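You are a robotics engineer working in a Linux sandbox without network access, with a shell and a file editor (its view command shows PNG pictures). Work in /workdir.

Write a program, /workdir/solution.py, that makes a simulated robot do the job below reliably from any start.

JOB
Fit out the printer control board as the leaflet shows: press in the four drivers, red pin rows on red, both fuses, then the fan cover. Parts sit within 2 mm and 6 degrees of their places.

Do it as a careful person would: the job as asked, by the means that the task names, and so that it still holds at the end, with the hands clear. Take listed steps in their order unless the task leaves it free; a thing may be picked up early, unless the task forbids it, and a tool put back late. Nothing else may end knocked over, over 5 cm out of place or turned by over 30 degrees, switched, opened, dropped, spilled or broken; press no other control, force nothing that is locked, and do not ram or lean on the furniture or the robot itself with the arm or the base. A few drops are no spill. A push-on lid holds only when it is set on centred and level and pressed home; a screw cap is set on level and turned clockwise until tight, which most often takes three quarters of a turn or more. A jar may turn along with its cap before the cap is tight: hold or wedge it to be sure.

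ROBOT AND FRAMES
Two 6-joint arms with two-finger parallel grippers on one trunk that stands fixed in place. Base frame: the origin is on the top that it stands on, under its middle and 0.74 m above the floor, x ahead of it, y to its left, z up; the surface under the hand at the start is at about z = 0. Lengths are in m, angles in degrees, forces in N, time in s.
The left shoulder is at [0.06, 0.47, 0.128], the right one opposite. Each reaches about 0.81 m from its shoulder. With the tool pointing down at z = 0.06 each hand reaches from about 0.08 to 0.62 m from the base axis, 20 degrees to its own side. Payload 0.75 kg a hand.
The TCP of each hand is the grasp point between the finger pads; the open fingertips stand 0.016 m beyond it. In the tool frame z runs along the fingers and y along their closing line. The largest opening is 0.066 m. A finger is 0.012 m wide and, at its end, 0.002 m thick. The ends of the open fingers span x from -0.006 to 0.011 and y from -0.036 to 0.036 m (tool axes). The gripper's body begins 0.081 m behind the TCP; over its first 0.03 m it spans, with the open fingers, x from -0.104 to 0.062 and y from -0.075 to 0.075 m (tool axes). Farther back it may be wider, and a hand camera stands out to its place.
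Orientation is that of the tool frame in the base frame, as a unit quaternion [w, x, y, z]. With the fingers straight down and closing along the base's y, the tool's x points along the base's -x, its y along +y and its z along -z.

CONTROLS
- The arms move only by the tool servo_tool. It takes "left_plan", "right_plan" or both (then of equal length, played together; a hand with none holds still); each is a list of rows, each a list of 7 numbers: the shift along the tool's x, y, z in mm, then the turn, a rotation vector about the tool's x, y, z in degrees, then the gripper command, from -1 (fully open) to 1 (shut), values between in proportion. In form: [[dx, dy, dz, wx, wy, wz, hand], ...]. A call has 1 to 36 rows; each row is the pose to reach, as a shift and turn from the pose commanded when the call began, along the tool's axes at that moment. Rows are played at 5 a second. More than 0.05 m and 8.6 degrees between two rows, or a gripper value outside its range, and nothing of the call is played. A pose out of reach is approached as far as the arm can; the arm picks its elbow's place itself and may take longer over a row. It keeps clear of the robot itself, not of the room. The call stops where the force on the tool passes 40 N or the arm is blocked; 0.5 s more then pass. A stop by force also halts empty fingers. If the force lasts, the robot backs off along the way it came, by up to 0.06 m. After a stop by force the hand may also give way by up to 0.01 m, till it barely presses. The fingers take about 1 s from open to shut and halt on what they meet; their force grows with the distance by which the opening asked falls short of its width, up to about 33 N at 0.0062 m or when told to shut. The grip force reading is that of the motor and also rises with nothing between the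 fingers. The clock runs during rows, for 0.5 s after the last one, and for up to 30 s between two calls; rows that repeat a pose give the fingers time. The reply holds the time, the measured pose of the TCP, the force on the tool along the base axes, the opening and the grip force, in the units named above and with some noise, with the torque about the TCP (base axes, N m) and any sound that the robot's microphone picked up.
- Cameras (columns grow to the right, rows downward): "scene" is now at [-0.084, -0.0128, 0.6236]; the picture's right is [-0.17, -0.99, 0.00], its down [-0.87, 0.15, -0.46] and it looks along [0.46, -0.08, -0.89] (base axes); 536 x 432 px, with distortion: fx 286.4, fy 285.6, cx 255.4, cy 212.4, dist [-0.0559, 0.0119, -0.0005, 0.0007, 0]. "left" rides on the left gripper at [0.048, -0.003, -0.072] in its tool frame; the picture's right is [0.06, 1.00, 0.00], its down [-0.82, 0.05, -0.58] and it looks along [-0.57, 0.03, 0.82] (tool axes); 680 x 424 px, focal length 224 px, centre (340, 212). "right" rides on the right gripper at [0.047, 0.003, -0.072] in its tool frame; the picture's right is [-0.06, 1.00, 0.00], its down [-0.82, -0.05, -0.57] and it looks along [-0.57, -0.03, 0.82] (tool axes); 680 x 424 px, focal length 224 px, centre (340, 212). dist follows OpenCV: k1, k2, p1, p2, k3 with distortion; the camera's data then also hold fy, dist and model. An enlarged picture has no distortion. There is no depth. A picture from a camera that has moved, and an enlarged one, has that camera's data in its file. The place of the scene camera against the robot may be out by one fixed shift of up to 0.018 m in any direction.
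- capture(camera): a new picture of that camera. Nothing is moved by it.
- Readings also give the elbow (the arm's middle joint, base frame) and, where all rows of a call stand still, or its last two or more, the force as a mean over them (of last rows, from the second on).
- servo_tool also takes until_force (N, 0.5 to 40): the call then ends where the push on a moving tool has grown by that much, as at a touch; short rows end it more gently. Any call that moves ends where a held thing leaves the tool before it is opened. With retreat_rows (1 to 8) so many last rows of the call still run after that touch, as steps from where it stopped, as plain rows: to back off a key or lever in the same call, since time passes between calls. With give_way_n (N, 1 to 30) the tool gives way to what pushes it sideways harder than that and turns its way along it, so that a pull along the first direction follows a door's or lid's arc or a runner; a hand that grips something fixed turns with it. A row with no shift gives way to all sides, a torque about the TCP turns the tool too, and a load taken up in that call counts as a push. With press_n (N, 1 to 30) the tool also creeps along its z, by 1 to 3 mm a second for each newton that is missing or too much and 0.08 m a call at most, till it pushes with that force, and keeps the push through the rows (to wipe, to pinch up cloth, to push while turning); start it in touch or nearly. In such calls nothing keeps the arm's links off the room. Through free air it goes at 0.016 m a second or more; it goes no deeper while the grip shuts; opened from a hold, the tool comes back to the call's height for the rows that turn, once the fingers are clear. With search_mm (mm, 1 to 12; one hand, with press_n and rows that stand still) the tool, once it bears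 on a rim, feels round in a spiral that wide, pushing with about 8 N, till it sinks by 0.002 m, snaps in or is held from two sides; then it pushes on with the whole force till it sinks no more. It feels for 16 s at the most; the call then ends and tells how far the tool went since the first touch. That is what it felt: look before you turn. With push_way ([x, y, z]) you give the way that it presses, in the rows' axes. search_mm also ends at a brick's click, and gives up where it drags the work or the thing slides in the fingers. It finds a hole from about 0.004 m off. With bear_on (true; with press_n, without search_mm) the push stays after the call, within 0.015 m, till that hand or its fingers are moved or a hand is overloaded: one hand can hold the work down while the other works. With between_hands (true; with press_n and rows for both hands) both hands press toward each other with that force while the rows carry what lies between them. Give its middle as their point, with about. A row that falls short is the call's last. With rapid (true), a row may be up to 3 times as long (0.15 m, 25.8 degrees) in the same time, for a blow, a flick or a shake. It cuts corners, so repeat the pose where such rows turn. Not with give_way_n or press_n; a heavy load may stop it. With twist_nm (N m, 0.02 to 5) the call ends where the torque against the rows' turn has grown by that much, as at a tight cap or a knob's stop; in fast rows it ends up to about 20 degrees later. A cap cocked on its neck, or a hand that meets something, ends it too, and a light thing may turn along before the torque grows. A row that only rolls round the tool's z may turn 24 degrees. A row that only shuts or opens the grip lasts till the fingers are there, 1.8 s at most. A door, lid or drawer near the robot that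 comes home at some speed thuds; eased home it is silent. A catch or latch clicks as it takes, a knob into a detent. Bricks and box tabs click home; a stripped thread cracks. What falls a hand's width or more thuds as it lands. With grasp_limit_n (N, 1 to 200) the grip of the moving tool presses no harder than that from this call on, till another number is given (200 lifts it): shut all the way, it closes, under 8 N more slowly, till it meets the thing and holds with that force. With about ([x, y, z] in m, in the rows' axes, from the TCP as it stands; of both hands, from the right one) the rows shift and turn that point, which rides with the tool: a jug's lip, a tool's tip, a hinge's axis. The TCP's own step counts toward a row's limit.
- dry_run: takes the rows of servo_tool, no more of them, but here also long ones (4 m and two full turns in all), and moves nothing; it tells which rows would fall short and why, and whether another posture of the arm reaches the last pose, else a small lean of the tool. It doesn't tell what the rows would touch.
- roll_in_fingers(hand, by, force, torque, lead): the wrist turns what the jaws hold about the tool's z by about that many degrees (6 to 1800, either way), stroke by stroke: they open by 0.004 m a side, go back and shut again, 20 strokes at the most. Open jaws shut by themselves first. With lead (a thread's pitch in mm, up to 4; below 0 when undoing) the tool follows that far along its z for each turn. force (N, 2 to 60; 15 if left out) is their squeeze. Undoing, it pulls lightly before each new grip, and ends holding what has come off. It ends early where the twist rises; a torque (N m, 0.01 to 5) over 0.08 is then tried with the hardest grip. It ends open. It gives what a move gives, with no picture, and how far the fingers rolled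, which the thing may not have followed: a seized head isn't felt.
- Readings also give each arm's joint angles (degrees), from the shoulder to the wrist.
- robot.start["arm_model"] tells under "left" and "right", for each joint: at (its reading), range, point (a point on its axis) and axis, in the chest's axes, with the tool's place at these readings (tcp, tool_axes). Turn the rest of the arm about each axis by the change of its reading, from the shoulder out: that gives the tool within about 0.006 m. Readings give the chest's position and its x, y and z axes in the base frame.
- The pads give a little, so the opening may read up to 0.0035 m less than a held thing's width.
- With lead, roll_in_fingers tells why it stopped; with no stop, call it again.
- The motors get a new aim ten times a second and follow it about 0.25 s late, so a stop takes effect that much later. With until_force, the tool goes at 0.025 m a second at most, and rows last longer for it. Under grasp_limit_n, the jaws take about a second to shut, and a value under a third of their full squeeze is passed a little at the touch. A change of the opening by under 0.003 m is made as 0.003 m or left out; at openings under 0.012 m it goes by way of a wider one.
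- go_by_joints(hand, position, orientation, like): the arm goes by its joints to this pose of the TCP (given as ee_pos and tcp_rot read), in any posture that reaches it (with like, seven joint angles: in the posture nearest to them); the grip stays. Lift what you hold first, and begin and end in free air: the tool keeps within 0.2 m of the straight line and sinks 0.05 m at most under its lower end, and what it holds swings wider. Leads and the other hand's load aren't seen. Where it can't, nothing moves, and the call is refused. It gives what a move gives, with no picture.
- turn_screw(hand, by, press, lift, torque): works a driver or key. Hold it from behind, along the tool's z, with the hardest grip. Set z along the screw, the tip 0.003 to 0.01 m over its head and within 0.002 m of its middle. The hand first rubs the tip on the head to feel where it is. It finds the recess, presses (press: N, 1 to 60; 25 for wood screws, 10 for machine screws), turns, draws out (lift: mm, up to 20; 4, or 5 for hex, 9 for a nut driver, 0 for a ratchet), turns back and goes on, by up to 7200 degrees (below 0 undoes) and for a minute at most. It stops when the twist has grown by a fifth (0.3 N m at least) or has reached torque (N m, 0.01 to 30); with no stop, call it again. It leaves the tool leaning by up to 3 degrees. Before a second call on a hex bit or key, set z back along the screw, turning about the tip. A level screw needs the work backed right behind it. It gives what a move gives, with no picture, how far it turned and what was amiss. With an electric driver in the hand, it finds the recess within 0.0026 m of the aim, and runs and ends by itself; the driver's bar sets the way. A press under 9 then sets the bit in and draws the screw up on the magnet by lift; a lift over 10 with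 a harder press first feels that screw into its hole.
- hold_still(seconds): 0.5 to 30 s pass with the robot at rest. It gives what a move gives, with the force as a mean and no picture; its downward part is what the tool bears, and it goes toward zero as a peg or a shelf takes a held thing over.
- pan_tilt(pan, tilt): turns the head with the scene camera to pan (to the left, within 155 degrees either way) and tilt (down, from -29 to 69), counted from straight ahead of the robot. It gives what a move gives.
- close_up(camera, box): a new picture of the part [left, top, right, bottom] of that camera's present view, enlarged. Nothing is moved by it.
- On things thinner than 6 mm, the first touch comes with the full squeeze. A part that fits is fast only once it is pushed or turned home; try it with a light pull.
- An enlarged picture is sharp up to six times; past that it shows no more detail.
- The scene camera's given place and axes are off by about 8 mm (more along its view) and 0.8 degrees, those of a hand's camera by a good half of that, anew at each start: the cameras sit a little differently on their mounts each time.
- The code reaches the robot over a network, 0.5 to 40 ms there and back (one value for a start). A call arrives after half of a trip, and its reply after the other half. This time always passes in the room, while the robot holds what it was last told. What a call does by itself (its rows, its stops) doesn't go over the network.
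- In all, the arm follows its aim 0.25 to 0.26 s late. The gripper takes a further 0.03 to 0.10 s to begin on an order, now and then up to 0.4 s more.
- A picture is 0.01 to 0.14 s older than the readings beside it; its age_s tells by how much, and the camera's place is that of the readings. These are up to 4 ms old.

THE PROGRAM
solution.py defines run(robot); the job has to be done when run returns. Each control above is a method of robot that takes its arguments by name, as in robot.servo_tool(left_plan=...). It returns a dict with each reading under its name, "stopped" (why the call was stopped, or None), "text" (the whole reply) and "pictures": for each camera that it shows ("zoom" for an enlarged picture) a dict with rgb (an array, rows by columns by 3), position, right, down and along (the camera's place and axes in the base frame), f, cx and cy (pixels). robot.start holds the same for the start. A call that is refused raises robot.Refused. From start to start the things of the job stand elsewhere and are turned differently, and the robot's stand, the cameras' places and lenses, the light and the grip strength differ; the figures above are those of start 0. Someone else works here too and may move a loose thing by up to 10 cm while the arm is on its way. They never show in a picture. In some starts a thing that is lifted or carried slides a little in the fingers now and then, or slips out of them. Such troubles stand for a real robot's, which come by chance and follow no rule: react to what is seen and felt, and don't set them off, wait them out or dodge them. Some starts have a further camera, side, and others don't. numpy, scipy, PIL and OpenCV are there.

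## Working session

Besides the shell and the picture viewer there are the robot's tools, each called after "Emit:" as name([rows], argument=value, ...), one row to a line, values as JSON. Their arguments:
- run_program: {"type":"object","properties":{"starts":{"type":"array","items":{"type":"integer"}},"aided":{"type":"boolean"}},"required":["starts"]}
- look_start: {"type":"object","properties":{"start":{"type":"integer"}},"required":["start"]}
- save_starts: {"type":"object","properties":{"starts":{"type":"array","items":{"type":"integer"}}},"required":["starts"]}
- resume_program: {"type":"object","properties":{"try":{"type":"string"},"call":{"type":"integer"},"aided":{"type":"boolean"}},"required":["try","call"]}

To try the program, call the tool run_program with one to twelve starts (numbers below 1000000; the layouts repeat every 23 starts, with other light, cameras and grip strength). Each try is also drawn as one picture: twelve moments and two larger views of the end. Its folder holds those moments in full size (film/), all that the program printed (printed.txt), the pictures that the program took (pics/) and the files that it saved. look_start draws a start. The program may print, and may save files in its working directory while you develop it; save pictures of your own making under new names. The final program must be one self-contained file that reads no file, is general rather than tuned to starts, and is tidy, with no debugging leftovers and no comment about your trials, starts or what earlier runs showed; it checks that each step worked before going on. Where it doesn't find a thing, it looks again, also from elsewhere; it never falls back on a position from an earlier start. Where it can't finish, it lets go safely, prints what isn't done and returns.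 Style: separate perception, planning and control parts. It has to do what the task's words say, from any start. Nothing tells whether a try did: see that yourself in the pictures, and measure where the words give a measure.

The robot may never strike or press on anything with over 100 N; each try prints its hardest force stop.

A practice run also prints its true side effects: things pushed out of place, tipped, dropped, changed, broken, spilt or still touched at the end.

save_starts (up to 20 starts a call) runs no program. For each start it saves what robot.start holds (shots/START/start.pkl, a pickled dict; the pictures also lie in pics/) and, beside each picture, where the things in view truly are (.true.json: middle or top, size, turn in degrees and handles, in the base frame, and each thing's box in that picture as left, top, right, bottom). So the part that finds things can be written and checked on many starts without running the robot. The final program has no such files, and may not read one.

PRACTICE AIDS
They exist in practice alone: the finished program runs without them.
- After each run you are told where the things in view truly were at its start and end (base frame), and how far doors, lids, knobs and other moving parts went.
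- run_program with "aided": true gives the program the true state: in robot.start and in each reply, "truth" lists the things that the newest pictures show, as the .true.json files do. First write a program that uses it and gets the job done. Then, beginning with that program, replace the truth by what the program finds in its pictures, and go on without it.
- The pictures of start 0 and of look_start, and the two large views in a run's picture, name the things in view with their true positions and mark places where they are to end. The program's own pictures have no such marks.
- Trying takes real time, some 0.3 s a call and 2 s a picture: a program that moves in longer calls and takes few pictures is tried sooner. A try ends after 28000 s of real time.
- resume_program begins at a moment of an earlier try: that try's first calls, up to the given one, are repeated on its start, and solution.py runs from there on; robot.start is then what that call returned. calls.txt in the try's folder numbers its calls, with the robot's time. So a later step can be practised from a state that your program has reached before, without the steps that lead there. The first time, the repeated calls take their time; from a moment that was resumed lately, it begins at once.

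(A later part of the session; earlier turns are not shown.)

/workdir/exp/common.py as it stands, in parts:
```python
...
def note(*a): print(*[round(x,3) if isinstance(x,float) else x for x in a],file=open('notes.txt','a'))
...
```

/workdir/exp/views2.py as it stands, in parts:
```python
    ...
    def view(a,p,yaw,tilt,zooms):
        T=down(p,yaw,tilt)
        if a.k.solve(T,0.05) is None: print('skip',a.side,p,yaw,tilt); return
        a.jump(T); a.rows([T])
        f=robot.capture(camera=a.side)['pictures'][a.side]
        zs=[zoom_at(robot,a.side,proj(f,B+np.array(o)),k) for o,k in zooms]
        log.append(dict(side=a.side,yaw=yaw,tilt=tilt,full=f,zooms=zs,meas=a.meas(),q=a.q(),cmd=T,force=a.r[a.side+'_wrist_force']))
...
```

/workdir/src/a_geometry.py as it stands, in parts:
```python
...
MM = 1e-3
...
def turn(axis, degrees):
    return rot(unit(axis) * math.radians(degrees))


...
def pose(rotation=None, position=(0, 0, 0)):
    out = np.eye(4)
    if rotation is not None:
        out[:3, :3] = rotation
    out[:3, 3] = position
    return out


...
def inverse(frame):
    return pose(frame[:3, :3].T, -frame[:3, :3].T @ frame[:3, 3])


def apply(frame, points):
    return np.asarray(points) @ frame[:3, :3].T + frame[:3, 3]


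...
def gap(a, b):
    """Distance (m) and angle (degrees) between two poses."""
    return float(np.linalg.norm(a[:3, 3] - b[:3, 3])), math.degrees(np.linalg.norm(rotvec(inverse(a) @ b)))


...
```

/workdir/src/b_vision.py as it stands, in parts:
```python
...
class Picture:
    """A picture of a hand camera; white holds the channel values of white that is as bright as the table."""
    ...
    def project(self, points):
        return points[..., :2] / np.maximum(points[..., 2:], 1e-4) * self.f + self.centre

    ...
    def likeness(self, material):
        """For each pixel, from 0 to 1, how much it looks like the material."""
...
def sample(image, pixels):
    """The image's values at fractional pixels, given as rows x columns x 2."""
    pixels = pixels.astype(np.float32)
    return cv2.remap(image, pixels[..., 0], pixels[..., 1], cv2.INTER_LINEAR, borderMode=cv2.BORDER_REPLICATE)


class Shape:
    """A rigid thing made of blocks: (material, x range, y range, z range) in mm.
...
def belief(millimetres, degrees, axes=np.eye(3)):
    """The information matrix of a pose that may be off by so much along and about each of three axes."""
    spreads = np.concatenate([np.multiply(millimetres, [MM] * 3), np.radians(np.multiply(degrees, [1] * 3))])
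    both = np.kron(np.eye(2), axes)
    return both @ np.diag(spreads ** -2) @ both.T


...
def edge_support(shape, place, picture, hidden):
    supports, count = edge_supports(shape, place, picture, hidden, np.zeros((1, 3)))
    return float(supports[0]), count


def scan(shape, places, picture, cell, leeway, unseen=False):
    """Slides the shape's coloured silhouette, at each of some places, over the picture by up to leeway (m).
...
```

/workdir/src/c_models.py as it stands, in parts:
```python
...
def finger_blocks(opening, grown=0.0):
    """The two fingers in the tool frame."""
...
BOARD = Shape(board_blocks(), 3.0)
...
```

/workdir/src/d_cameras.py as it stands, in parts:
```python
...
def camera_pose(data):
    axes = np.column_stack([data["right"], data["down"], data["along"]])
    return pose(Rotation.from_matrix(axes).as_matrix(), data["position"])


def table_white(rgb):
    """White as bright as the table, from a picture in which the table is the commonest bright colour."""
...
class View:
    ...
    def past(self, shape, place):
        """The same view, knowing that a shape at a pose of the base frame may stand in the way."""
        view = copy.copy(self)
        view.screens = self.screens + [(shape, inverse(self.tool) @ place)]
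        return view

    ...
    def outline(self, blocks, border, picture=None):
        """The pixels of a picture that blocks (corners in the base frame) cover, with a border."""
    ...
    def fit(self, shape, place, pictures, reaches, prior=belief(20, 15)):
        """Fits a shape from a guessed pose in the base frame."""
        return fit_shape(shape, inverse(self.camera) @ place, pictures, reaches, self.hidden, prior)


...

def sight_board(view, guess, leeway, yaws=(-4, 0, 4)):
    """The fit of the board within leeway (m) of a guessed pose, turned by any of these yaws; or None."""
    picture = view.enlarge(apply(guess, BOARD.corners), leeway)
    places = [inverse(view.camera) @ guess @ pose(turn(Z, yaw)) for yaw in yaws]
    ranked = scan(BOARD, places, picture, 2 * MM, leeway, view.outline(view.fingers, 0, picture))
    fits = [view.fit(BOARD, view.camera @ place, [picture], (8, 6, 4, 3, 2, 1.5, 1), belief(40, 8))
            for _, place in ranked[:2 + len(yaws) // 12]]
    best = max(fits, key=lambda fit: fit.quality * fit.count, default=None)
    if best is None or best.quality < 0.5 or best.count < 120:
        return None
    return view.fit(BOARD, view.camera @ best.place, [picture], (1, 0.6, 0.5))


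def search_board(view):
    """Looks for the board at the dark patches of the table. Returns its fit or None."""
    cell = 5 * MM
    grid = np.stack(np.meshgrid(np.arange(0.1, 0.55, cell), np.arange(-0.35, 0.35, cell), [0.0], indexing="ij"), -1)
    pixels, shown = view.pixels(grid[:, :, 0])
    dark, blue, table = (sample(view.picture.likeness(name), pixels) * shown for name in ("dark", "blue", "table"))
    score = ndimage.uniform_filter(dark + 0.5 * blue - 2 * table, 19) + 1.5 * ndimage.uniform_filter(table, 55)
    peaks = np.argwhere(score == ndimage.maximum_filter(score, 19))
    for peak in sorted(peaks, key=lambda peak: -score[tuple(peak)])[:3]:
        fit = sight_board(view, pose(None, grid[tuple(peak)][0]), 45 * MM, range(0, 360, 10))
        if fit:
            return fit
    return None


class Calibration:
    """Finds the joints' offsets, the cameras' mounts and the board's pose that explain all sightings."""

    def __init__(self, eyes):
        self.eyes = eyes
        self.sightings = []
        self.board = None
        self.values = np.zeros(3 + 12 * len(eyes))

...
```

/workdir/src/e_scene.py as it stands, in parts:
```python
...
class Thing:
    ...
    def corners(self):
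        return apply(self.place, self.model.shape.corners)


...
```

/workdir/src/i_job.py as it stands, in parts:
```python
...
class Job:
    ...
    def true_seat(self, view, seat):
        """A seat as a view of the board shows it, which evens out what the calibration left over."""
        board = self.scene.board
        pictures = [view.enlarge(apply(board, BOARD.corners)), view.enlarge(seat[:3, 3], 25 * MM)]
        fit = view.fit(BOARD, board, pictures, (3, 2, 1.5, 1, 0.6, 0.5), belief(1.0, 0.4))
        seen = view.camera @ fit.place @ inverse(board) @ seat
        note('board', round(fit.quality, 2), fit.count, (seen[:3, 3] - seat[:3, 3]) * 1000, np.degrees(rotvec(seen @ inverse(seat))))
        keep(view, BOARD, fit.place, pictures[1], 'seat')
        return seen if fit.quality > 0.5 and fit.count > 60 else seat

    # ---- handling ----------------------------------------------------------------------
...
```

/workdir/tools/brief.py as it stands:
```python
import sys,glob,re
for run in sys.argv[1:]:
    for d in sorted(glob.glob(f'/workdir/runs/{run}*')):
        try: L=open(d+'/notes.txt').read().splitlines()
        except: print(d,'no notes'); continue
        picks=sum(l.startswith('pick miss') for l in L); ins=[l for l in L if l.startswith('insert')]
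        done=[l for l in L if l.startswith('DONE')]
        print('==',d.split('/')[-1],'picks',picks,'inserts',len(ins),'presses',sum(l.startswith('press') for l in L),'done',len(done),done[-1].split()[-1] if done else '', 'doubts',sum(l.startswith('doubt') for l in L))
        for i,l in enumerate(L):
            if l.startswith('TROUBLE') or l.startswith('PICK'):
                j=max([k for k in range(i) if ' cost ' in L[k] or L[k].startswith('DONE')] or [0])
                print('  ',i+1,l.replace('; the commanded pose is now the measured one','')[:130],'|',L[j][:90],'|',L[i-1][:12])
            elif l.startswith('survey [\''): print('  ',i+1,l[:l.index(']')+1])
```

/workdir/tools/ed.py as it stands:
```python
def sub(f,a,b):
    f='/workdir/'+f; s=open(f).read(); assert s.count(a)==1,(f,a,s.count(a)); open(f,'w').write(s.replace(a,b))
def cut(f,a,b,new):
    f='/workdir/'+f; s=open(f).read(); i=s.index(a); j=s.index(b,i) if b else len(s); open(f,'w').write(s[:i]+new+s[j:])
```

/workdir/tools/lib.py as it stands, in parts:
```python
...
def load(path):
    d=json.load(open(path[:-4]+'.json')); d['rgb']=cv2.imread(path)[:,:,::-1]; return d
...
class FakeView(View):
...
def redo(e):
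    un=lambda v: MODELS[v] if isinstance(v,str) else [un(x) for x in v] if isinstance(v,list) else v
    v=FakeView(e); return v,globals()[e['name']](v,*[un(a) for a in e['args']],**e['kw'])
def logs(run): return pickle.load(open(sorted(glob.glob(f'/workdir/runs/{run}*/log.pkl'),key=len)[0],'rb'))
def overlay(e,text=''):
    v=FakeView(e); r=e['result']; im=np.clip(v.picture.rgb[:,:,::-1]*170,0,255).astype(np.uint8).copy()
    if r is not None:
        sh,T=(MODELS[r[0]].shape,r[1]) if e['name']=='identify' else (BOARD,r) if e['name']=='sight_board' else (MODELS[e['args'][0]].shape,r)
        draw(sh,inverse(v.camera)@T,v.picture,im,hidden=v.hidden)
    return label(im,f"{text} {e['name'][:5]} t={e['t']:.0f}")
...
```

```bash
cd /workdir; cat src/a_geometry.py | sed -n 1,100p; cat tools/mont.py; ls shots | head -30; ls runs/043_start15 runs/043_start15/pics | head -40; cat runs/043_start15/notes.txt | head
```

```text
import copy
import functools
import itertools
import math
from dataclasses import dataclass, field

import cv2
import numpy as np
from scipy import ndimage
from scipy.optimize import least_squares
from scipy.spatial.transform import Rotation

MM = 1e-3
X, Y, Z = np.eye(3)


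class Interrupted(Exception):
    """A step did not go as planned; the job looks again and plans anew."""


# ======================================================================================
# Geometry: poses are 4x4 matrices, lengths are in metres, angles in radians
# ======================================================================================

def unit(v):
    v = np.asarray(v, float)
    return v / (np.linalg.norm(v, axis=-1, keepdims=True) + 1e-12)


def rot(vector):
    """The rotation matrix of a rotation vector."""
    return cv2.Rodrigues(np.asarray(vector, float).reshape(3, 1))[0]


def turn(axis, degrees):
    return rot(unit(axis) * math.radians(degrees))


def rotvec(matrix):
    return Rotation.from_matrix(matrix[:3, :3]).as_rotvec()


def pose(rotation=None, position=(0, 0, 0)):
    out = np.eye(4)
    if rotation is not None:
        out[:3, :3] = rotation
    out[:3, 3] = position
    return out


def shifted(frame, shift):
    return pose(frame[:3, :3], frame[:3, 3] + shift)


def inverse(frame):
    return pose(frame[:3, :3].T, -frame[:3, :3].T @ frame[:3, 3])


def apply(frame, points):
    return np.asarray(points) @ frame[:3, :3].T + frame[:3, 3]


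def blend(a, b, share):
    """The pose that lies a share of the straight way from a to b."""
    return pose(a[:3, :3] @ rot(share * rotvec(inverse(a) @ b)), a[:3, 3] + share * (b[:3, 3] - a[:3, 3]))


def gap(a, b):
    """Distance (m) and angle (degrees) between two poses."""
    return float(np.linalg.norm(a[:3, 3] - b[:3, 3])), math.degrees(np.linalg.norm(rotvec(inverse(a) @ b)))


def angle_between(a, b):
    return math.degrees(math.acos(np.clip(unit(a) @ unit(b), -1, 1)))


def align(a, b):
    """The least rotation that takes direction a to direction b."""
    return turn(np.cross(a, b), angle_between(a, b))


def axes_from(y, z):
    """Right-handed axes with this z, and y as near to the given one as may be."""
    z = unit(z)
    x = unit(np.cross(y, z))
    return np.column_stack([x, np.cross(z, x), z])


def pointing_down(position, yaw=0.0, tilt=0.0):
    """A tool pose. At yaw 0 the hand camera is toward the robot; a positive tilt lowers the camera's side."""
    return pose(turn(Z, yaw) @ np.diag([-1.0, 1.0, -1.0]) @ turn(Y, -tilt), position)


class Kinematics:
    """One arm: waist, shoulder, elbow, forearm roll, wrist pitch and wrist roll."""

    USED = [0, 1, 3, 4, 5, 6]

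    def __init__(self, model, chest):
        points = np.array(model["point"])[self.USED] + chest
import sys, cv2, numpy as np
def mont(ims, cols, scale=1.0):
    h=max(i.shape[0] for i in ims); w=max(i.shape[1] for i in ims)
    rows=(len(ims)+cols-1)//cols
    out=np.zeros((rows*h,cols*w,3),np.uint8)
    for k,i in enumerate(ims):
        out[k//cols*h:k//cols*h+i.shape[0],k%cols*w:k%cols*w+i.shape[1]]=i
    if scale!=1: out=cv2.resize(out,None,fx=scale,fy=scale,interpolation=cv2.INTER_AREA if scale<1 else cv2.INTER_CUBIC)
    return out
if __name__=='__main__':
    out=sys.argv[1]; cols=int(sys.argv[2]); scale=float(sys.argv[3])
    ims=[]
    for f in sys.argv[4:]:
        i=cv2.imread(f); cv2.putText(i,f.split('/')[-1][:-4],(3,14),0,0.5,(0,255,255),1); ims.append(i)
    cv2.imwrite(out,mont(ims,cols,scale))
0
1
10
11
12
13
14
15
16
17
18
19
2
20
21
22
3
4
5
6
7
8
9
runs/043_start15:
calls.txt
film
film.png
log.pkl
moves.pkl
notes.txt
pics
printed.txt
solution.py

runs/043_start15/pics:
000_left.json
000_left.png
000_right.json
000_right.png
000_scene.json
000_scene.png
012_right.json
012_right.png
013_zoom.json
013_zoom.png
014_zoom.json
014_zoom.png
015_zoom.json
015_zoom.png
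017_right.json
017_right.png
018_zoom.json
018_zoom.png
019_zoom.json
019_zoom.png
021_zoom.json
021_zoom.png
024_right.json
024_right.png
025_zoom.json
025_zoom.png
026_zoom.json
026_zoom.png
TROUBLE 34.8 the board was not found
TROUBLE 71.3 the board was not found
TROUBLE 108.1 the board was not found
TROUBLE 144.7 the board was not found
TROUBLE 181.4 the board was not found
TROUBLE 217.9 the board was not found
TROUBLE 253.7 the board was not found
```

```bash
cd /workdir; ls runs/043_start15/pics/*right.png | head -8; python3 tools/mont.py v/a.png 2 1 $(ls runs/043_start15/pics/*_right.png | sed -n 2,5p)
```

```text
runs/043_start15/pics/000_right.png
runs/043_start15/pics/012_right.png
runs/043_start15/pics/017_right.png
runs/043_start15/pics/024_right.png
runs/043_start15/pics/029_right.png
runs/043_start15/pics/036_right.png
runs/043_start15/pics/049_right.png
runs/043_start15/pics/055_right.png
```

View /workdir/v/a.png

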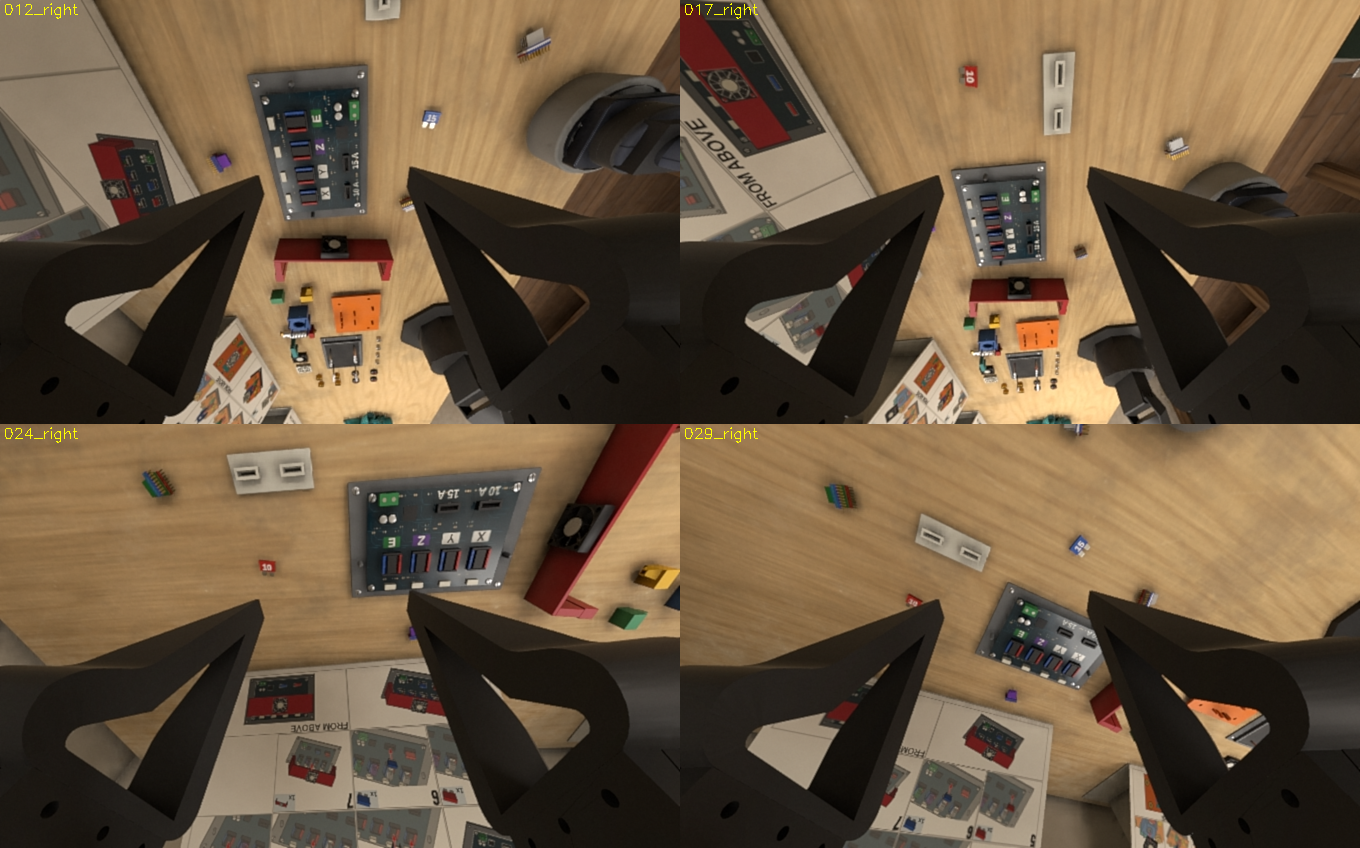

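```bash
cd /workdir; mkdir -p dev; cat > dev/board.py <<'E'
exec(open('/workdir/tools/lib.py').read())
class PicView(View):
    def __init__(s,path):
        d=load(path); s.data=d; s.white=table_white(d['rgb']); s.picture=Picture(d,s.white); s._cam=camera_pose(d)
        side='left' if 'left' in path else 'right'
        sg=1 if side=='left' else -1
        m=pose(Rotation.from_matrix(np.column_stack([[0.06*sg,1,0],[-0.82,0.05*sg,-0.58],[-0.57,0.03*sg,0.82]])).as_matrix(),[0.048,-0.003*sg,-0.072])
        s.eye=type('E',(),dict(mount=m)); s.screens=[(Shape(finger_blocks(0.066,0.5),20),np.eye(4))]
    camera=property(lambda s:s._cam); tool=property(lambda s:s._cam@inverse(s.eye.mount))
    def enlarge(self,points,border=0):
        local = apply(inverse(self.camera), np.reshape(points, (-1, 3)))
        pixels = np.clip(self.picture.project(local), 0, self.picture.size)
        extent = np.ptp(pixels, axis=0) + 2 * border * self.picture.f / max(local[:, 2].mean(), 0.03)
        k=np.clip(np.max(extent / self.picture.size), 1 / 6, 0.95)
        size = self.picture.size * k
        corner = np.clip((pixels.min(0) + pixels.max(0) - size) / 2, 0, self.picture.size - size)
        M=np.array([[1/k,0,(0.5-corner[0])/k-0.5],[0,1/k,(0.5-corner[1])/k-0.5]])
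        rgb=cv2.warpAffine(np.ascontiguousarray(self.data['rgb']),M,tuple(self.picture.size),flags=cv2.INTER_CUBIC)
        self.last=Picture(dict(rgb=rgb,f=self.picture.f/k,cx=(self.data['cx']-corner[0])/k,cy=(self.data['cy']-corner[1])/k),self.white)
        return self.last
E
cat > dev/b1.py <<'E'
exec(open('/workdir/dev/board.py').read())
def board_guesses(view):
    cell=3*MM
    grid = np.stack(np.meshgrid(np.arange(0.0, 0.62, cell), np.arange(-0.42, 0.42, cell), [4*MM], indexing="ij"), -1)[:,:,0]
    pixels, shown = view.pixels(grid)
    table=(sample(view.picture.likeness("table"), pixels)-0.5)*shown
    half=BOARD.corners[:,:2].max(0)
    near=np.stack(np.meshgrid(*[np.arange(-45,46)*cell]*2,[0],indexing='ij'),-1)[:,:,0]
    yaws=range(0,180,5); scores=[]
    for yaw in yaws:
        out=(np.abs(near@turn(Z,yaw))[...,:2]-half).max(-1)
        ring=(out>0)&(out<15*MM); inside=out<0
        rim=inside&(out>-15*MM)
        k=ring/ring.sum()-0.5*inside/inside.sum()-0.5*rim/rim.sum()
        scores.append(cv2.filter2D(table,-1,k,borderType=cv2.BORDER_CONSTANT))
    best=np.max(scores,0); arg=np.argmax(scores,0)
    peaks = np.argwhere(best == ndimage.maximum_filter(best, 31))
    return [(best[tuple(p)],grid[tuple(p)],yaws[arg[tuple(p)]]) for p in sorted(peaks,key=lambda p:-best[tuple(p)])[:3]]
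if __name__=='__main__':
  for r in sorted(glob.glob('runs/04[23]_start*')):
    for f in sorted(glob.glob(r+'/pics/0*_right.png'))[1:(6 if '15' in r else 2)]:
        v=PicView(f); t=time.time(); g=board_guesses(v)
        print(f[5:],' | '.join(f'{s:.2f} {p[0]*1000:.0f},{p[1]*1000:.0f} {y}' for s,p,y in g),round(time.time()-t,2))
E
python3 dev/b1.py
```

```text
042_start1/pics/012_right.png 0.83 309,-21 0 | 0.46 267,366 0 | 0.41 573,-42 175 0.16
042_start11/pics/012_right.png 0.95 300,24 0 | 0.60 558,-6 0 | 0.36 252,411 0 0.13
042_start13/pics/012_right.png 0.78 321,-30 0 | 0.45 261,297 0 | 0.37 606,-30 0 0.14
042_start18/pics/012_right.png 0.78 324,-30 0 | 0.43 333,321 100 | 0.42 273,285 0 0.13
042_start5/pics/012_right.png 0.65 315,-57 0 | 0.50 321,270 90 | 0.38 258,237 0 0.13
043_start11/pics/012_right.png 0.95 300,24 0 | 0.61 558,-6 0 | 0.36 252,411 0 0.14
043_start14/pics/012_right.png 0.84 339,9 0 | 0.38 363,342 90 | 0.38 300,375 0 0.13
043_start15/pics/012_right.png 0.95 321,27 0 | 0.47 558,-36 0 | 0.43 321,123 0 0.14
043_start15/pics/017_right.png 0.93 321,24 0 | 0.47 564,-123 5 | 0.41 312,216 90 0.14
043_start15/pics/024_right.png 0.87 318,24 0 | 0.45 558,-42 0 | 0.44 558,-105 0 0.13
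043_start15/pics/029_right.png 0.71 327,30 0 | 0.50 558,72 0 | 0.49 558,-21 0 0.15
043_start15/pics/036_right.png 0.75 324,24 0 | 0.42 555,126 145 | 0.27 174,-150 80 0.14
043_start16/pics/012_right.png 0.97 306,33 0 | 0.39 579,-12 0 | 0.35 399,192 75 0.13
043_start17/pics/012_right.png 0.83 309,-27 5 | 0.48 237,309 5 | 0.47 561,-24 10 0.13
```

```bash
cd /workdir; cat > dev/b2.py <<'E'
__name__='x'
exec(open('/workdir/dev/b1.py').read())
def tryfit(v,g,leeway,yaws):
    picture=v.enlarge(apply(g,BOARD.corners),leeway)
    places=[inverse(v.camera)@g@pose(turn(Z,y)) for y in yaws]
    ranked=scan(BOARD,places,picture,2*MM,leeway,v.outline(v.fingers,0,picture))
    out=[]
    for kind,p in [('scan',p) for _,p in ranked]+[('raw',p) for p in places]:
        f=v.fit(BOARD,v.camera@p,[picture],(8,6,4,3,2,1.5,1),belief(40,8))
        f2=v.fit(BOARD,v.camera@f.place,[picture],(1,0.6,0.5))
        out.append((kind,f.quality,f.count,edge_support(BOARD,f.place,picture,v.hidden)[0],edge_support(BOARD,f2.place,picture,v.hidden)[0],v.camera@f2.place))
    return out
for r in ['runs/043_start15','runs/042_start5','runs/043_start14']:
    for f in sorted(glob.glob(r+'/pics/0*_right.png'))[1:(6 if '15' in r else 2)]:
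        v=PicView(f); s,p,y=board_guesses(v)[0]
        print(f[5:])
        for k,q,c,e,e2,P in tryfit(v,pose(turn(Z,y),p*[1,1,0]),12*MM,(0,180)): print('  ',k,f'q {q:.2f} c {c} e {e:.2f} {e2:.2f}',P[:3,3]*1000,round(math.degrees(math.atan2(P[1,0],P[0,0]))))
E
python3 dev/b2.py
```

```text
043_start15/pics/012_right.png
   scan q 0.39 c 256 e 0.75 0.75 [320.04  27.59  -0.28] 0
   scan q 0.31 c 197 e 0.29 0.29 [320.03  27.6   -0.29] -180
   raw q 0.39 c 256 e 0.75 0.75 [320.04  27.59  -0.28] 0
   raw q 0.31 c 197 e 0.29 0.29 [320.03  27.6   -0.29] -180
043_start15/pics/017_right.png
   scan q 0.33 c 229 e 0.66 0.65 [320.56  26.45  -2.09] 1
   scan q 0.33 c 215 e 0.32 0.31 [320.53  26.49  -2.19] -179
   raw q 0.33 c 229 e 0.66 0.65 [320.56  26.45  -2.09] 1
   raw q 0.33 c 215 e 0.32 0.31 [320.53  26.47  -2.16] -179
043_start15/pics/024_right.png
   scan q 0.36 c 228 e 0.72 0.71 [319.23  22.42  -0.09] 1
   scan q 0.28 c 160 e 0.25 0.25 [319.23  22.46   0.1 ] -179
   raw q 0.36 c 228 e 0.72 0.71 [319.23  22.42  -0.09] 1
   raw q 0.32 c 198 e 0.24 0.25 [319.23  22.45   0.07] -179
043_start15/pics/029_right.png
   scan q 0.29 c 175 e 0.64 0.64 [319.89  28.11   4.66] 1
   scan q 0.22 c 126 e 0.28 0.30 [320.31  29.43   4.08] -179
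   raw q 0.29 c 176 e 0.64 0.64 [319.92  28.1    4.63] 1
   raw q 0.22 c 126 e 0.28 0.30 [320.31  29.45   4.05] -179
043_start15/pics/036_right.png
   scan q 0.35 c 208 e 0.64 0.65 [317.67  26.54 -10.34] 0
   scan q 0.27 c 157 e 0.30 0.33 [318.13  26.44  -8.54] -180
   raw q 0.35 c 208 e 0.64 0.65 [317.68  26.53 -10.33] 0
   raw q 0.27 c 157 e 0.30 0.33 [318.11  26.45  -8.6 ] -180
042_start5/pics/012_right.png
   scan q 0.39 c 234 e 0.80 0.81 [316.95 -56.17   3.2 ] 1
   scan q 0.27 c 162 e 0.22 0.23 [317.11 -56.51   3.3 ] -179
   raw q 0.39 c 234 e 0.80 0.81 [316.95 -56.18   3.21] 1
   raw q 0.27 c 162 e 0.22 0.23 [317.1  -56.51   3.31] -179
043_start14/pics/012_right.png
   scan q 0.37 c 238 e 0.77 0.77 [336.36   8.66   4.96] -3
   scan q 0.29 c 181 e 0.32 0.32 [336.38   8.75   5.05] 177
   raw q 0.37 c 239 e 0.77 0.77 [336.36   8.67   4.95] -3
   raw q 0.29 c 181 e 0.32 0.32 [336.38   8.75   5.05] 177
```

```bash
cd /workdir; cat > dev/b3.py <<'E'
exec(open('/workdir/tools/lib.py').read())
for r in sorted(glob.glob('runs/04[0123]_start*')):
    if not os.path.exists(r+'/log.pkl'): continue
    L=[e for e in pickle.load(open(r+'/log.pkl','rb')) if e['name']=='sight_board']
    if 'start15' in r and '043' in r: continue
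    out=[]
    for e in L:
        v=FakeView(e)
        if e['result'] is None: out.append('--'); continue
        f=v.fit(BOARD,e['result'],[v.picture],(1,),belief(40,8))
        s,c=edge_support(BOARD,inverse(v.camera)@e['result'],v.picture,v.hidden)
        out.append(f'{f.quality*100:.0f}/{s*100:.0f}')
    print(r[5:],' '.join(out))
E
python3 dev/b3.py
```

```text
040_start3 73/81 63/85 69/83 74/85 61/82 71/81 65/81 53/82 82/86 79/81 75/87 81/88 75/83 74/84 85/86
040_start6 68/83 64/84 62/85 62/85 58/83 60/81 63/82 59/82 78/85 77/79 68/85 69/88 72/80 65/83 84/86
041_start11 53/79 59/84 60/85 64/84 -- 58/81 56/82 56/83 74/86 72/81 68/85 63/85 69/88 59/82 61/84 68/85
041_start9 76/88 57/84 59/81 64/85 56/80 53/82 58/83 55/81 -- 78/80 71/80 77/84
042_start1 65/81 65/84 62/83 65/84 58/81 62/81 60/81 57/82 82/85 80/78 77/84 79/87 71/81 68/83 84/85
042_start11 54/79 58/84 60/85 56/81 56/82 59/82 57/83 79/85 72/80 66/84 64/85 70/88 62/81 61/84 73/84
042_start13 51/82 -- 56/81 61/82 -- 52/80 56/79 52/81 76/84 69/79 71/84 73/87 69/80 63/83 75/85
042_start18 62/84 65/85 63/86 66/86 56/84 64/83 61/83 59/84 67/82 69/76 64/82 65/85 58/78 60/80 66/81
042_start5 54/85 57/84 59/83 57/84 54/82 55/80 54/82 -- 74/85 78/80 63/86 75/89 63/82 64/85 76/86
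043_start11 -- -- -- 55/81 56/84 62/84 55/82 58/81 59/82 56/83 75/86 76/81 68/84 67/84 71/87 64/81 62/84 72/84
043_start14 -- -- -- -- 56/78 63/84 66/84 57/81 66/81 58/82 58/83 86/88 84/81 82/85 76/85 82/87 80/82 72/84 82/86
043_start16 -- -- -- 63/86 71/85 73/85 78/85 66/82 79/84 69/84 67/85 79/85 75/80 70/86 69/86 75/88 68/82 66/85 76/86
043_start17 67/82 61/85 63/83 65/86 57/82 63/82 58/82 55/84 79/84 79/80 68/85 80/87 73/81 74/83 83/86
```

```bash
cd /workdir; for r in runs/04[23]_start*; do echo -n "$r "; grep '^board' $r/notes.txt | awk '{printf "%s/%s ", $2*100, $3}' | cut -c1-330; echo; done
```

```text
runs/042_start1 60/364 68/320 86/651 87/640 67/464 68/325 78/653 77/661 71/491 65/323 74/628 74/634 63/413 55/259 65/539 67/537 67/582 59/492 77/425 77/646 77/634 56/481 48/459 58/446 69/651 67/635 67/359 73/227 85/217 83/223 

runs/042_start11 59/349 62/318 86/625 84/608 73/453 66/283 80/635 80/649 67/458 65/322 74/621 74/624 79/480 78/382 68/542 68/549 73/483 74/471 73/481 74/480 74/492 74/478 73/488 74/477 74/493 73/474 73/489 74/483 75/500 73/457 74/493 74/473 74/498 73/460 74/495 76/480 73/486 74/472 74/489 74/479 75/492 75/479 73/485 75/485 74/493 75/486 73/483 7

runs/042_start13 50/273 46/190 86/657 84/638 52/323 53/218 75/585 73/584 79/446 75/316 72/571 69/554 61/329 50/198 58/309 50/208 65/486 67/492 61/491 54/348 70/409 77/667 62/509 55/318 59/476 52/307 68/385 77/668 76/647 64/542 61/466 58/393 63/512 61/515 54/296 63/349 84/184 82/173 

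runs/042_start18 71/360 68/367 83/625 83/625 60/424 58/293 79/667 78/662 69/482 66/339 71/605 74/626 67/454 58/280 68/551 67/537 63/531 57/375 64/364 71/608 70/580 63/549 59/478 60/451 70/643 70/642 77/393 83/280 87/234 85/232 

runs/042_start5 83/552 75/355 84/634 82/615 86/552 76/383 74/613 74/606 63/440 61/289 72/594 75/611 62/407 49/226 59/366 50/230 65/520 64/508 62/514 53/449 67/394 73/586 71/574 60/510 56/439 56/411 65/615 63/598 76/346 86/258 83/197 82/199 

runs/043_start11 60/354 64/324 85/622 85/616 72/446 68/284 78/619 81/633 67/479 63/341 76/636 77/653 63/442 55/286 64/433 55/278 67/546 67/537 74/508 72/438 72/496 73/426 71/492 73/424 72/496 74/443 73/485 72/421 74/497 72/410 75/496 75/465 73/493 75/475 74/488 75/469 74/491 73/448 73/502 74/452 73/512 73/460 74/489 74/461 73/497 73/444 73/504 7

runs/043_start14 57/322 64/325 87/713 87/720 59/405 58/273 82/732 83/726 66/464 65/313 78/705 77/704 63/420 57/267 67/542 68/534 80/307 75/279 64/396 81/710 81/711 68/474 62/343 67/467 63/337 65/465 62/338 66/466 62/332 66/467 64/333 67/467 64/334 68/475 60/335 65/450 62/336 66/460 62/331 67/460 62/342 66/465 62/332 66/460 65/342 67/478 64/335 6

runs/043_start15 
runs/043_start16 69/410 73/429 84/624 86/636 72/550 68/420 81/649 79/634 75/587 71/423 75/629 76/641 68/475 56/304 74/633 73/645 67/569 67/426 71/410 80/677 78/662 58/553 50/454 64/452 73/666 71/646 77/390 84/280 86/225 88/256 

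runs/043_start17 82/566 79/374 83/504 80/380 84/521 76/360 84/518 76/363 85/518 72/345 85/675 85/671 59/389 58/263 78/652 79/659 69/459 66/299 75/614 75/631 66/416 55/249 68/544 69/551 67/578 61/414 66/419 75/673 77/649 65/525 56/480 60/447 69/645 69/644 77/370 85/288 86/224 84/228 
```

```bash
cd /workdir; cat > /tmp/e.py <<'E'
exec(open('/workdir/tools/ed.py').read())
f='src/d_cameras.py'
cut(f,'def sight_board(view, guess, leeway, yaws','class Calibration:','''def sight_board(view, guess, leeway, yaws=(-4, 0, 4)):
    """The fit of the board within leeway (m) of a guessed pose, turned by any of these yaws; or None."""
    picture = view.enlarge(apply(guess, BOARD.corners), leeway)
    places = [inverse(view.camera) @ guess @ pose(turn(Z, yaw)) for yaw in yaws]
    ranked = scan(BOARD, places, picture, 2 * MM, leeway, view.outline(view.fingers, 0, picture))
    fits = [view.fit(BOARD, view.camera @ start, [picture], (8, 6, 4, 3, 2, 1.5, 1), belief(40, 8))
            for start in places + [place for _, place in ranked[:2]]]
    supports = [edge_support(BOARD, fit.place, picture, view.hidden)[0] * (fit.count > 120) for fit in fits]
    if max(supports) < 0.55:
        return None
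    return view.fit(BOARD, view.camera @ fits[np.argmax(supports)].place, [picture], (1, 0.6, 0.5))


def search_board(view):
    """Looks for the board where a rectangle of its size covers the table. Returns its fit or None."""
    cell, yaws = 3 * MM, range(0, 180, 5)
    grid = np.stack(np.meshgrid(np.arange(0, 0.6, cell), np.arange(-0.4, 0.4, cell), [0.0], indexing="ij"), -1)[:, :, 0]
    pixels, shown = view.pixels(grid + Z * 4 * MM)
    table = (sample(view.picture.likeness("table"), pixels) - 0.5) * shown
    window, scores = grid[:91, :91] - grid[45, 45], []
    for yaw in yaws:
        outside = (np.abs(window @ turn(Z, yaw)) - BOARD.corners.max(0))[..., :2].max(-1)
        inner, rim = outside < 0, np.abs(outside) < 15 * MM
        kernel = sum(weight * zone / zone.sum() for weight, zone in ((2, rim & ~inner), (-1, rim & inner), (-1, inner)))
        scores.append(cv2.filter2D(table, -1, kernel, borderType=cv2.BORDER_CONSTANT))
    score, turned = np.max(scores, axis=0), np.argmax(scores, axis=0)
    peaks = map(tuple, np.argwhere(score == ndimage.maximum_filter(score, 31)))
    for peak in sorted(peaks, key=lambda peak: -score[peak])[:3]:
        fit = sight_board(view, pose(turn(Z, yaws[turned[peak]]), grid[peak]), 12 * MM, (0, 180))
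        if fit:
            return fit
    return None


''')
f='src/i_job.py'
sub(f,'''        board = self.scene.board
        pictures = [view.enlarge(apply(board, BOARD.corners)), view.enlarge(seat[:3, 3], 25 * MM)]
        fit = view.fit(BOARD, board, pictures, (3, 2, 1.5, 1, 0.6, 0.5), belief(1.0, 0.4))
        seen = view.camera @ fit.place @ inverse(board) @ seat
        note('board', round(fit.quality, 2), fit.count,''','''        board = self.scene.board
        for thing in self.scene.seated:
            view = view.past(thing.model.shape, thing.place)
        pictures = [view.enlarge(apply(board, BOARD.corners)), view.enlarge(seat[:3, 3], 25 * MM)]
        fit = view.fit(BOARD, board, pictures, (3, 2, 1.5, 1, 0.6, 0.5), belief(1.0, 0.4))
        support, _ = edge_support(BOARD, fit.place, pictures[0], view.hidden)
        seen = view.camera @ fit.place @ inverse(board) @ seat
        note('board', round(support, 2), fit.count,''')
sub(f,"return seen if fit.quality > 0.5 and fit.count > 60 else seat","return seen if support > 0.45 and fit.count > 60 else seat")
E
python3 /tmp/e.py; cat tools/ed.py; cat > dev/b4.py <<'E'
exec(open('/workdir/dev/board.py').read())
for r in sorted(glob.glob('runs/04[23]_start*')):
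    for f in sorted(glob.glob(r+'/pics/0*_right.png'))[1:(6 if '15' in r else 2)]:
        v=PicView(f); t=time.time(); g=search_board(v)
        print(f[5:],g and ((v.camera@g.place)[:3,3]*1000,g.count),round(time.time()-t,2))
n=0
for r in sorted(glob.glob('runs/04[123]_start*')):
    if 'start15' in r: continue
    for e in pickle.load(open(r+'/log.pkl','rb')):
        if e['name']=='sight_board' and len(e['args'])==2:
            v,f=redo(e); n+=1
            d=None if f is None or e['result'] is None else gap(v.camera@f.place,e['result'])
            if d is None or d[0]>0.0005: print(r,e['t'],'old',e['result'] is not None,'new',f is not None,d)
print(n)
E
python3 dev/b4.py
```

```text
def sub(f,a,b):
    f='/workdir/'+f; s=open(f).read(); assert s.count(a)==1,(f,a,s.count(a)); open(f,'w').write(s.replace(a,b))
def cut(f,a,b,new):
    f='/workdir/'+f; s=open(f).read(); i=s.index(a); j=s.index(b,i) if b else len(s); open(f,'w').write(s[:i]+new+s[j:])
042_start1/pics/012_right.png (array([309.39, -22.9 ,   2.19]), 439) 0.46
042_start11/pics/012_right.png (array([300.78,  25.01,  -0.25]), 343) 0.38
042_start13/pics/012_right.png (array([319.57, -30.38,  -0.97]), 298) 0.37
042_start18/pics/012_right.png (array([322.93, -30.94,   1.26]), 437) 0.37
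042_start5/pics/012_right.png (array([316.92, -56.17,   3.28]), 280) 0.39
043_start11/pics/012_right.png (array([301.11,  24.82,  -0.49]), 330) 0.39
043_start14/pics/012_right.png (array([336.38,   8.68,   4.89]), 336) 0.41
043_start15/pics/012_right.png (array([320.  ,  27.69,  -0.35]), 294) 0.38
043_start15/pics/017_right.png (array([320.54,  26.46,  -2.12]), 198) 0.39
043_start15/pics/024_right.png (array([319.23,  22.43,  -0.12]), 244) 0.37
043_start15/pics/029_right.png (array([319.75,  27.99,   4.97]), 181) 0.38
043_start15/pics/036_right.png (array([317.7 ,  26.57, -10.4 ]), 263) 0.37
043_start16/pics/012_right.png (array([307.03,  33.2 ,  -1.85]), 469) 0.37
043_start17/pics/012_right.png (array([309.75, -26.8 ,  -1.14]), 451) 0.39
runs/041_start11 33.4 old False new True None
runs/041_start9 44.7 old False new True None
runs/042_start13 22.1 old False new True None
runs/042_start13 33.0 old False new True None
runs/042_start5 43.2 old False new True None
153
```

```bash
cd /workdir; cat tools/ins.py; python3 tools/ins.py F 036 037 038 039 040 041 042 043 2>&1 | cut -c1-220 | head -90
```

```text
import sys,glob,re
import numpy as np
kind=sys.argv[1]
for run in sys.argv[2:]:
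  for d in sorted(glob.glob(f'/workdir/runs/{run}*')):
    try: L=open(d+'/notes.txt').read().splitlines()
    except: continue
    for i,l in enumerate(L):
        if 'to SEAT' in l and l[2]==kind:
            ins=[];take=''
            for m in L[i+1:]:
                if ' cost ' in m or m.startswith('DONE'): break
                v=[np.array(x.split(),float) for x in re.findall(r'\[([^\]]*)\]',m)] if m.startswith(('insert','take','stands')) else None
                if m.startswith('take'): take=f'take dz {v[0][2]:.1f}'
                if m.startswith('insert'): ins.append(f'({v[1][0]:.1f},{v[1][1]:.1f},{v[1][2]:.1f}>{v[-1][2]:.1f})')
                if m.startswith('stands'): ins.append(f'stands {v[0][2]:.1f}'); break
            if ins: w=l.split(); print(d.split('/')[-1].replace('_start','/'),w[0][:2],w[1][0],w[4],take,' '.join(ins[:3]+ins[3:][-1:]))
036/12 re r -39->48 take dz -0.2 (-1.3,0.3,5.7>4.0) stands 4.1
036/12 bl r -43->44 take dz -0.4 (0.4,0.3,4.8>4.2) stands 3.4
036/2 re r -43->44 take dz -0.4 (1.0,-0.1,6.1>3.6) stands 1.6
036/2 bl r -43->44 take dz -0.0 (-0.6,0.1,6.1>3.6) stands 1.2
036/4 re l -43->44 take dz -0.2 (-0.8,-0.1,5.4>4.2) stands 3.1
036/4 bl r -43->44 take dz -0.5 (-0.8,-1.5,6.7>4.7)
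036/4 bl r -43->44 take dz -0.4 (-0.7,0.6,8.3>4.1) stands 3.3
036/8 re r -43->44 take dz 0.1 (-0.1,0.2,4.4>4.0) stands 2.9
036/8 bl r -31->56 take dz -0.2 (-0.5,0.1,4.6>2.8) stands 2.7
039/0 re r -35->52 take dz 0.2 (0.4,0.1,5.3>4.1) stands 3.0
039/0 bl l -43->44 take dz -0.2 (-0.1,-0.0,5.1>3.5) stands 2.8
039/1 re r -42->40 take dz -0.1 (0.8,-0.4,5.6>5.1) (0.2,-0.1,5.7>5.5) (2.5,-0.9,3.2>3.2)
039/10 re l 55->-32 take dz -0.9 (0.7,0.6,6.0>3.3) stands 3.5
039/10 bl r -43->44 take dz -0.4 (-0.4,-0.8,6.2>3.8) stands 3.7
039/2 re r -43->44 take dz -0.3 (-0.3,0.1,6.0>3.5) stands 2.3
039/2 bl r -43->44 take dz -0.2 (-0.5,0.2,5.4>4.0) stands 2.4
039/7 re r -43->44 take dz 0.2 (0.9,-0.1,5.6>2.8) stands 3.0
039/7 bl r -43->44 take dz 0.4 (0.9,-0.1,7.0>3.1) stands 2.3
040/3 re r -43->44 take dz -0.5 (0.6,-0.1,5.6>3.7) stands 3.4
040/3 bl l -31->56 take dz -0.2 (0.5,-0.1,7.0>3.1) stands 2.7
041/11 re r -43->44 take dz -0.2 (2.0,-0.2,5.8>4.0) stands 1.8
042/1 re r -43->44 take dz -0.2 (-0.3,0.1,5.2>4.3) stands 3.3
042/1 bl r -35->52 take dz -0.3 (0.6,0.6,7.0>3.1) stands 2.6
042/11 re r 55->-32 take dz -0.0 (0.1,-0.4,8.8>8.7) (-0.7,-1.4,8.9>8.7) (1.3,0.0,8.2>6.6) (-0.1,-1.0,7.0>5.2)
042/11 re r 55->-32 take dz -0.0 (-0.4,-0.2,8.5>8.4) (-0.6,-1.3,8.0>8.0) (1.7,-0.3,7.9>5.8) (0.3,-1.2,6.4>5.7)
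042/11 re r 55->-32 take dz -0.0 (-1.0,-0.8,8.8>8.6) (-0.2,-1.0,8.7>8.5) (0.7,-0.6,8.5>8.4) (-1.0,0.0,6.0>5.3)
042/11 re r 55->-32 take dz 0.0 (0.6,0.6,8.8>8.7) (0.8,-0.6,8.7>8.4) (1.6,-0.4,2.9>2.9)
042/11 re l -43->44 take dz -0.4 (0.3,-0.6,4.8>4.2) stands 4.0
042/11 bl r -43->44 take dz -0.3 (-1.0,0.0,5.8>3.3) stands 2.7
042/13 re r -43->44 take dz -0.3 (0.9,-0.2,5.3>3.0) stands 1.8
042/13 re r -43->44 take dz -0.0 (0.7,-0.1,6.0>3.4)
042/13 re r -43->44 take dz -0.2 (0.5,-0.2,4.5>3.8) stands 3.2
042/13 bl l -43->44 take dz -0.1 (-0.3,-0.4,8.5>3.7) stands 2.8
042/18 re l -43->44 take dz -0.2 (0.3,0.0,5.2>4.2) stands 3.2
042/18 bl r -43->44 take dz -0.2 (0.2,0.1,5.0>4.1) stands 2.8
042/5 re r -35->52 take dz -0.5 (-0.3,0.2,6.0>3.1) stands 1.7
042/5 bl r -43->44 take dz -0.1 (0.1,-0.0,4.7>4.0) stands 3.1
043/11 re r 55->-32 take dz 0.6 (0.1,-0.5,9.2>6.8) (-0.2,-0.0,8.7>6.7) (0.4,-0.6,8.3>6.0) (-1.0,-0.9,6.5>5.3)
043/11 re r 55->-32 take dz 0.8 (-0.0,0.4,8.3>7.1) (0.6,0.2,8.3>6.1) (1.0,0.5,8.0>6.3) (-0.2,1.5,7.1>6.5)
043/11 re r 55->-32 take dz 0.8 (-0.1,-0.1,7.7>5.9) (-0.1,-0.3,7.7>5.9) (0.7,0.3,7.0>4.6) stands 1.8
043/11 bl r -45->48 take dz 0.9 (0.2,-0.2,7.7>3.6) stands 2.8
043/14 re l 47->-40 take dz 0.7 (0.8,0.0,6.1>3.6) stands 3.2
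043/14 bl r 55->-32 take dz 0.7 (0.5,0.4,7.5>6.1) (0.4,0.2,8.5>7.3) (1.6,0.5,8.5>6.9) (0.3,0.3,7.8>6.4)
043/14 bl r 55->-32 take dz 0.6 (0.8,0.6,7.1>5.4) (1.2,0.7,7.0>5.8) (1.5,0.5,7.0>5.3) (0.2,0.6,8.2>6.3)
043/14 bl r 55->-32 take dz 0.8 (0.7,0.5,7.9>6.3) (0.4,0.5,8.1>5.8) (1.4,0.5,7.8>5.7) (0.7,-0.6,7.6>5.5)
043/14 bl r 55->-32 take dz 0.6 (0.9,0.1,9.6>7.0) (-0.1,-0.8,9.5>4.4) (1.8,-0.2,3.5>3.5)
043/14 bl r 55->-32 take dz 0.8 (-0.9,0.4,7.7>5.6) (0.6,-0.6,8.3>5.9) (1.1,-1.4,3.3>3.3)
043/16 re l -43->44 take dz 0.8 (-0.2,0.0,5.1>4.4) stands 2.8
043/16 bl r -39->48 take dz 0.9 (0.4,0.3,6.1>2.9) stands 2.2
043/17 re r -43->44 take dz 0.7 (0.5,0.4,5.3>3.6) stands 3.3
043/17 bl r -39->48 take dz 0.9 (0.5,0.4,5.7>3.4) stands 3.0
```

```bash
cd /workdir; cat > tools/ins2.py <<'E'
import sys,glob,re,collections
import numpy as np
kind=sys.argv[1]; T=collections.defaultdict(list)
for run in sys.argv[2:]:
  for d in sorted(glob.glob(f'/workdir/runs/{run}*')):
    try: L=open(d+'/notes.txt').read().splitlines()
    except: continue
    for i,l in enumerate(L):
        if 'to SEAT' in l and l[2]==kind:
            n=0;ok=False
            for m in L[i+1:]:
                if ' cost ' in m: break
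                if m.startswith('DONE'): ok=True; break
                if m.startswith('insert'): n+=1
            if n: w=l.split(); a,b=w[4].split('->'); T[int(b)//10*10].append(f"{w[2][-1]}:{a}>{b}={n}{'' if ok else 'X'}")
for k in sorted(T): print(k,' '.join(T[k]))
E
python3 tools/ins2.py D 039 040 041 042 043; python3 tools/ins2.py C 039 040 041 042 043;  python3 tools/brief.py 043_start17 | cut -c1-200 | head -60
```

```text
0 0:8>8=1 0:8>8=1 0:8>8=1 0:8>8=1 0:8>8=1
10 0:12>12=1 0:12>12=1 0:12>12=1 0:12>12=1 0:12>12=1 0:12>12=1 0:12>12=1 0:12>12=1 0:12>12=1 0:12>12=1 0:12>12=1 0:12>12=1 0:12>12=1 0:12>12=1 0:12>12=1 0:12>12=1 0:16>16=1 0:12>12=1 0:12>12=1 0:12>12=1 0:12>12=1 0:12>12=1 0:12>12=1 0:12>12=1 0:12>12=1 0:12>12=1 0:12>12=1 0:12>12=1 0:12>12=1 0:12>12=1 0:12>12=1 0:12>12=1 0:12>12=1 0:16>16=1 0:12>12=1 0:12>12=1 0:12>12=1 0:12>12=1 0:12>12=2 0:12>12=1 0:12>12=1 0:12>12=1 0:12>12=1 0:12>12=1 0:12>12=1 0:12>12=2 0:16>16=1 0:12>12=1 0:12>12=1 0:12>12=2 0:12>12=1 0:12>12=1 0:12>12=1 0:16>16=1 0:12>12=1 0:12>12=1 0:12>12=1 0:12>12=5 0:12>12=1 0:12>12=1 0:12>12=1
20 1:24>24=1 0:20>20=1
30 0:32>32=1
10 1:12>12=1 1:16>16=1 1:12>12=1 0:12>12=1 0:12>12=1 0:12>12=1 0:12>12=1 0:12>12=1
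20 1:20>20=1
40 1:-50>40=1 0:-50>40=2 0:-50>40=1 0:-50>40=1
== 043_start17 picks 13 inserts 11 presses 9 done 7 1024.5 doubts 0
```

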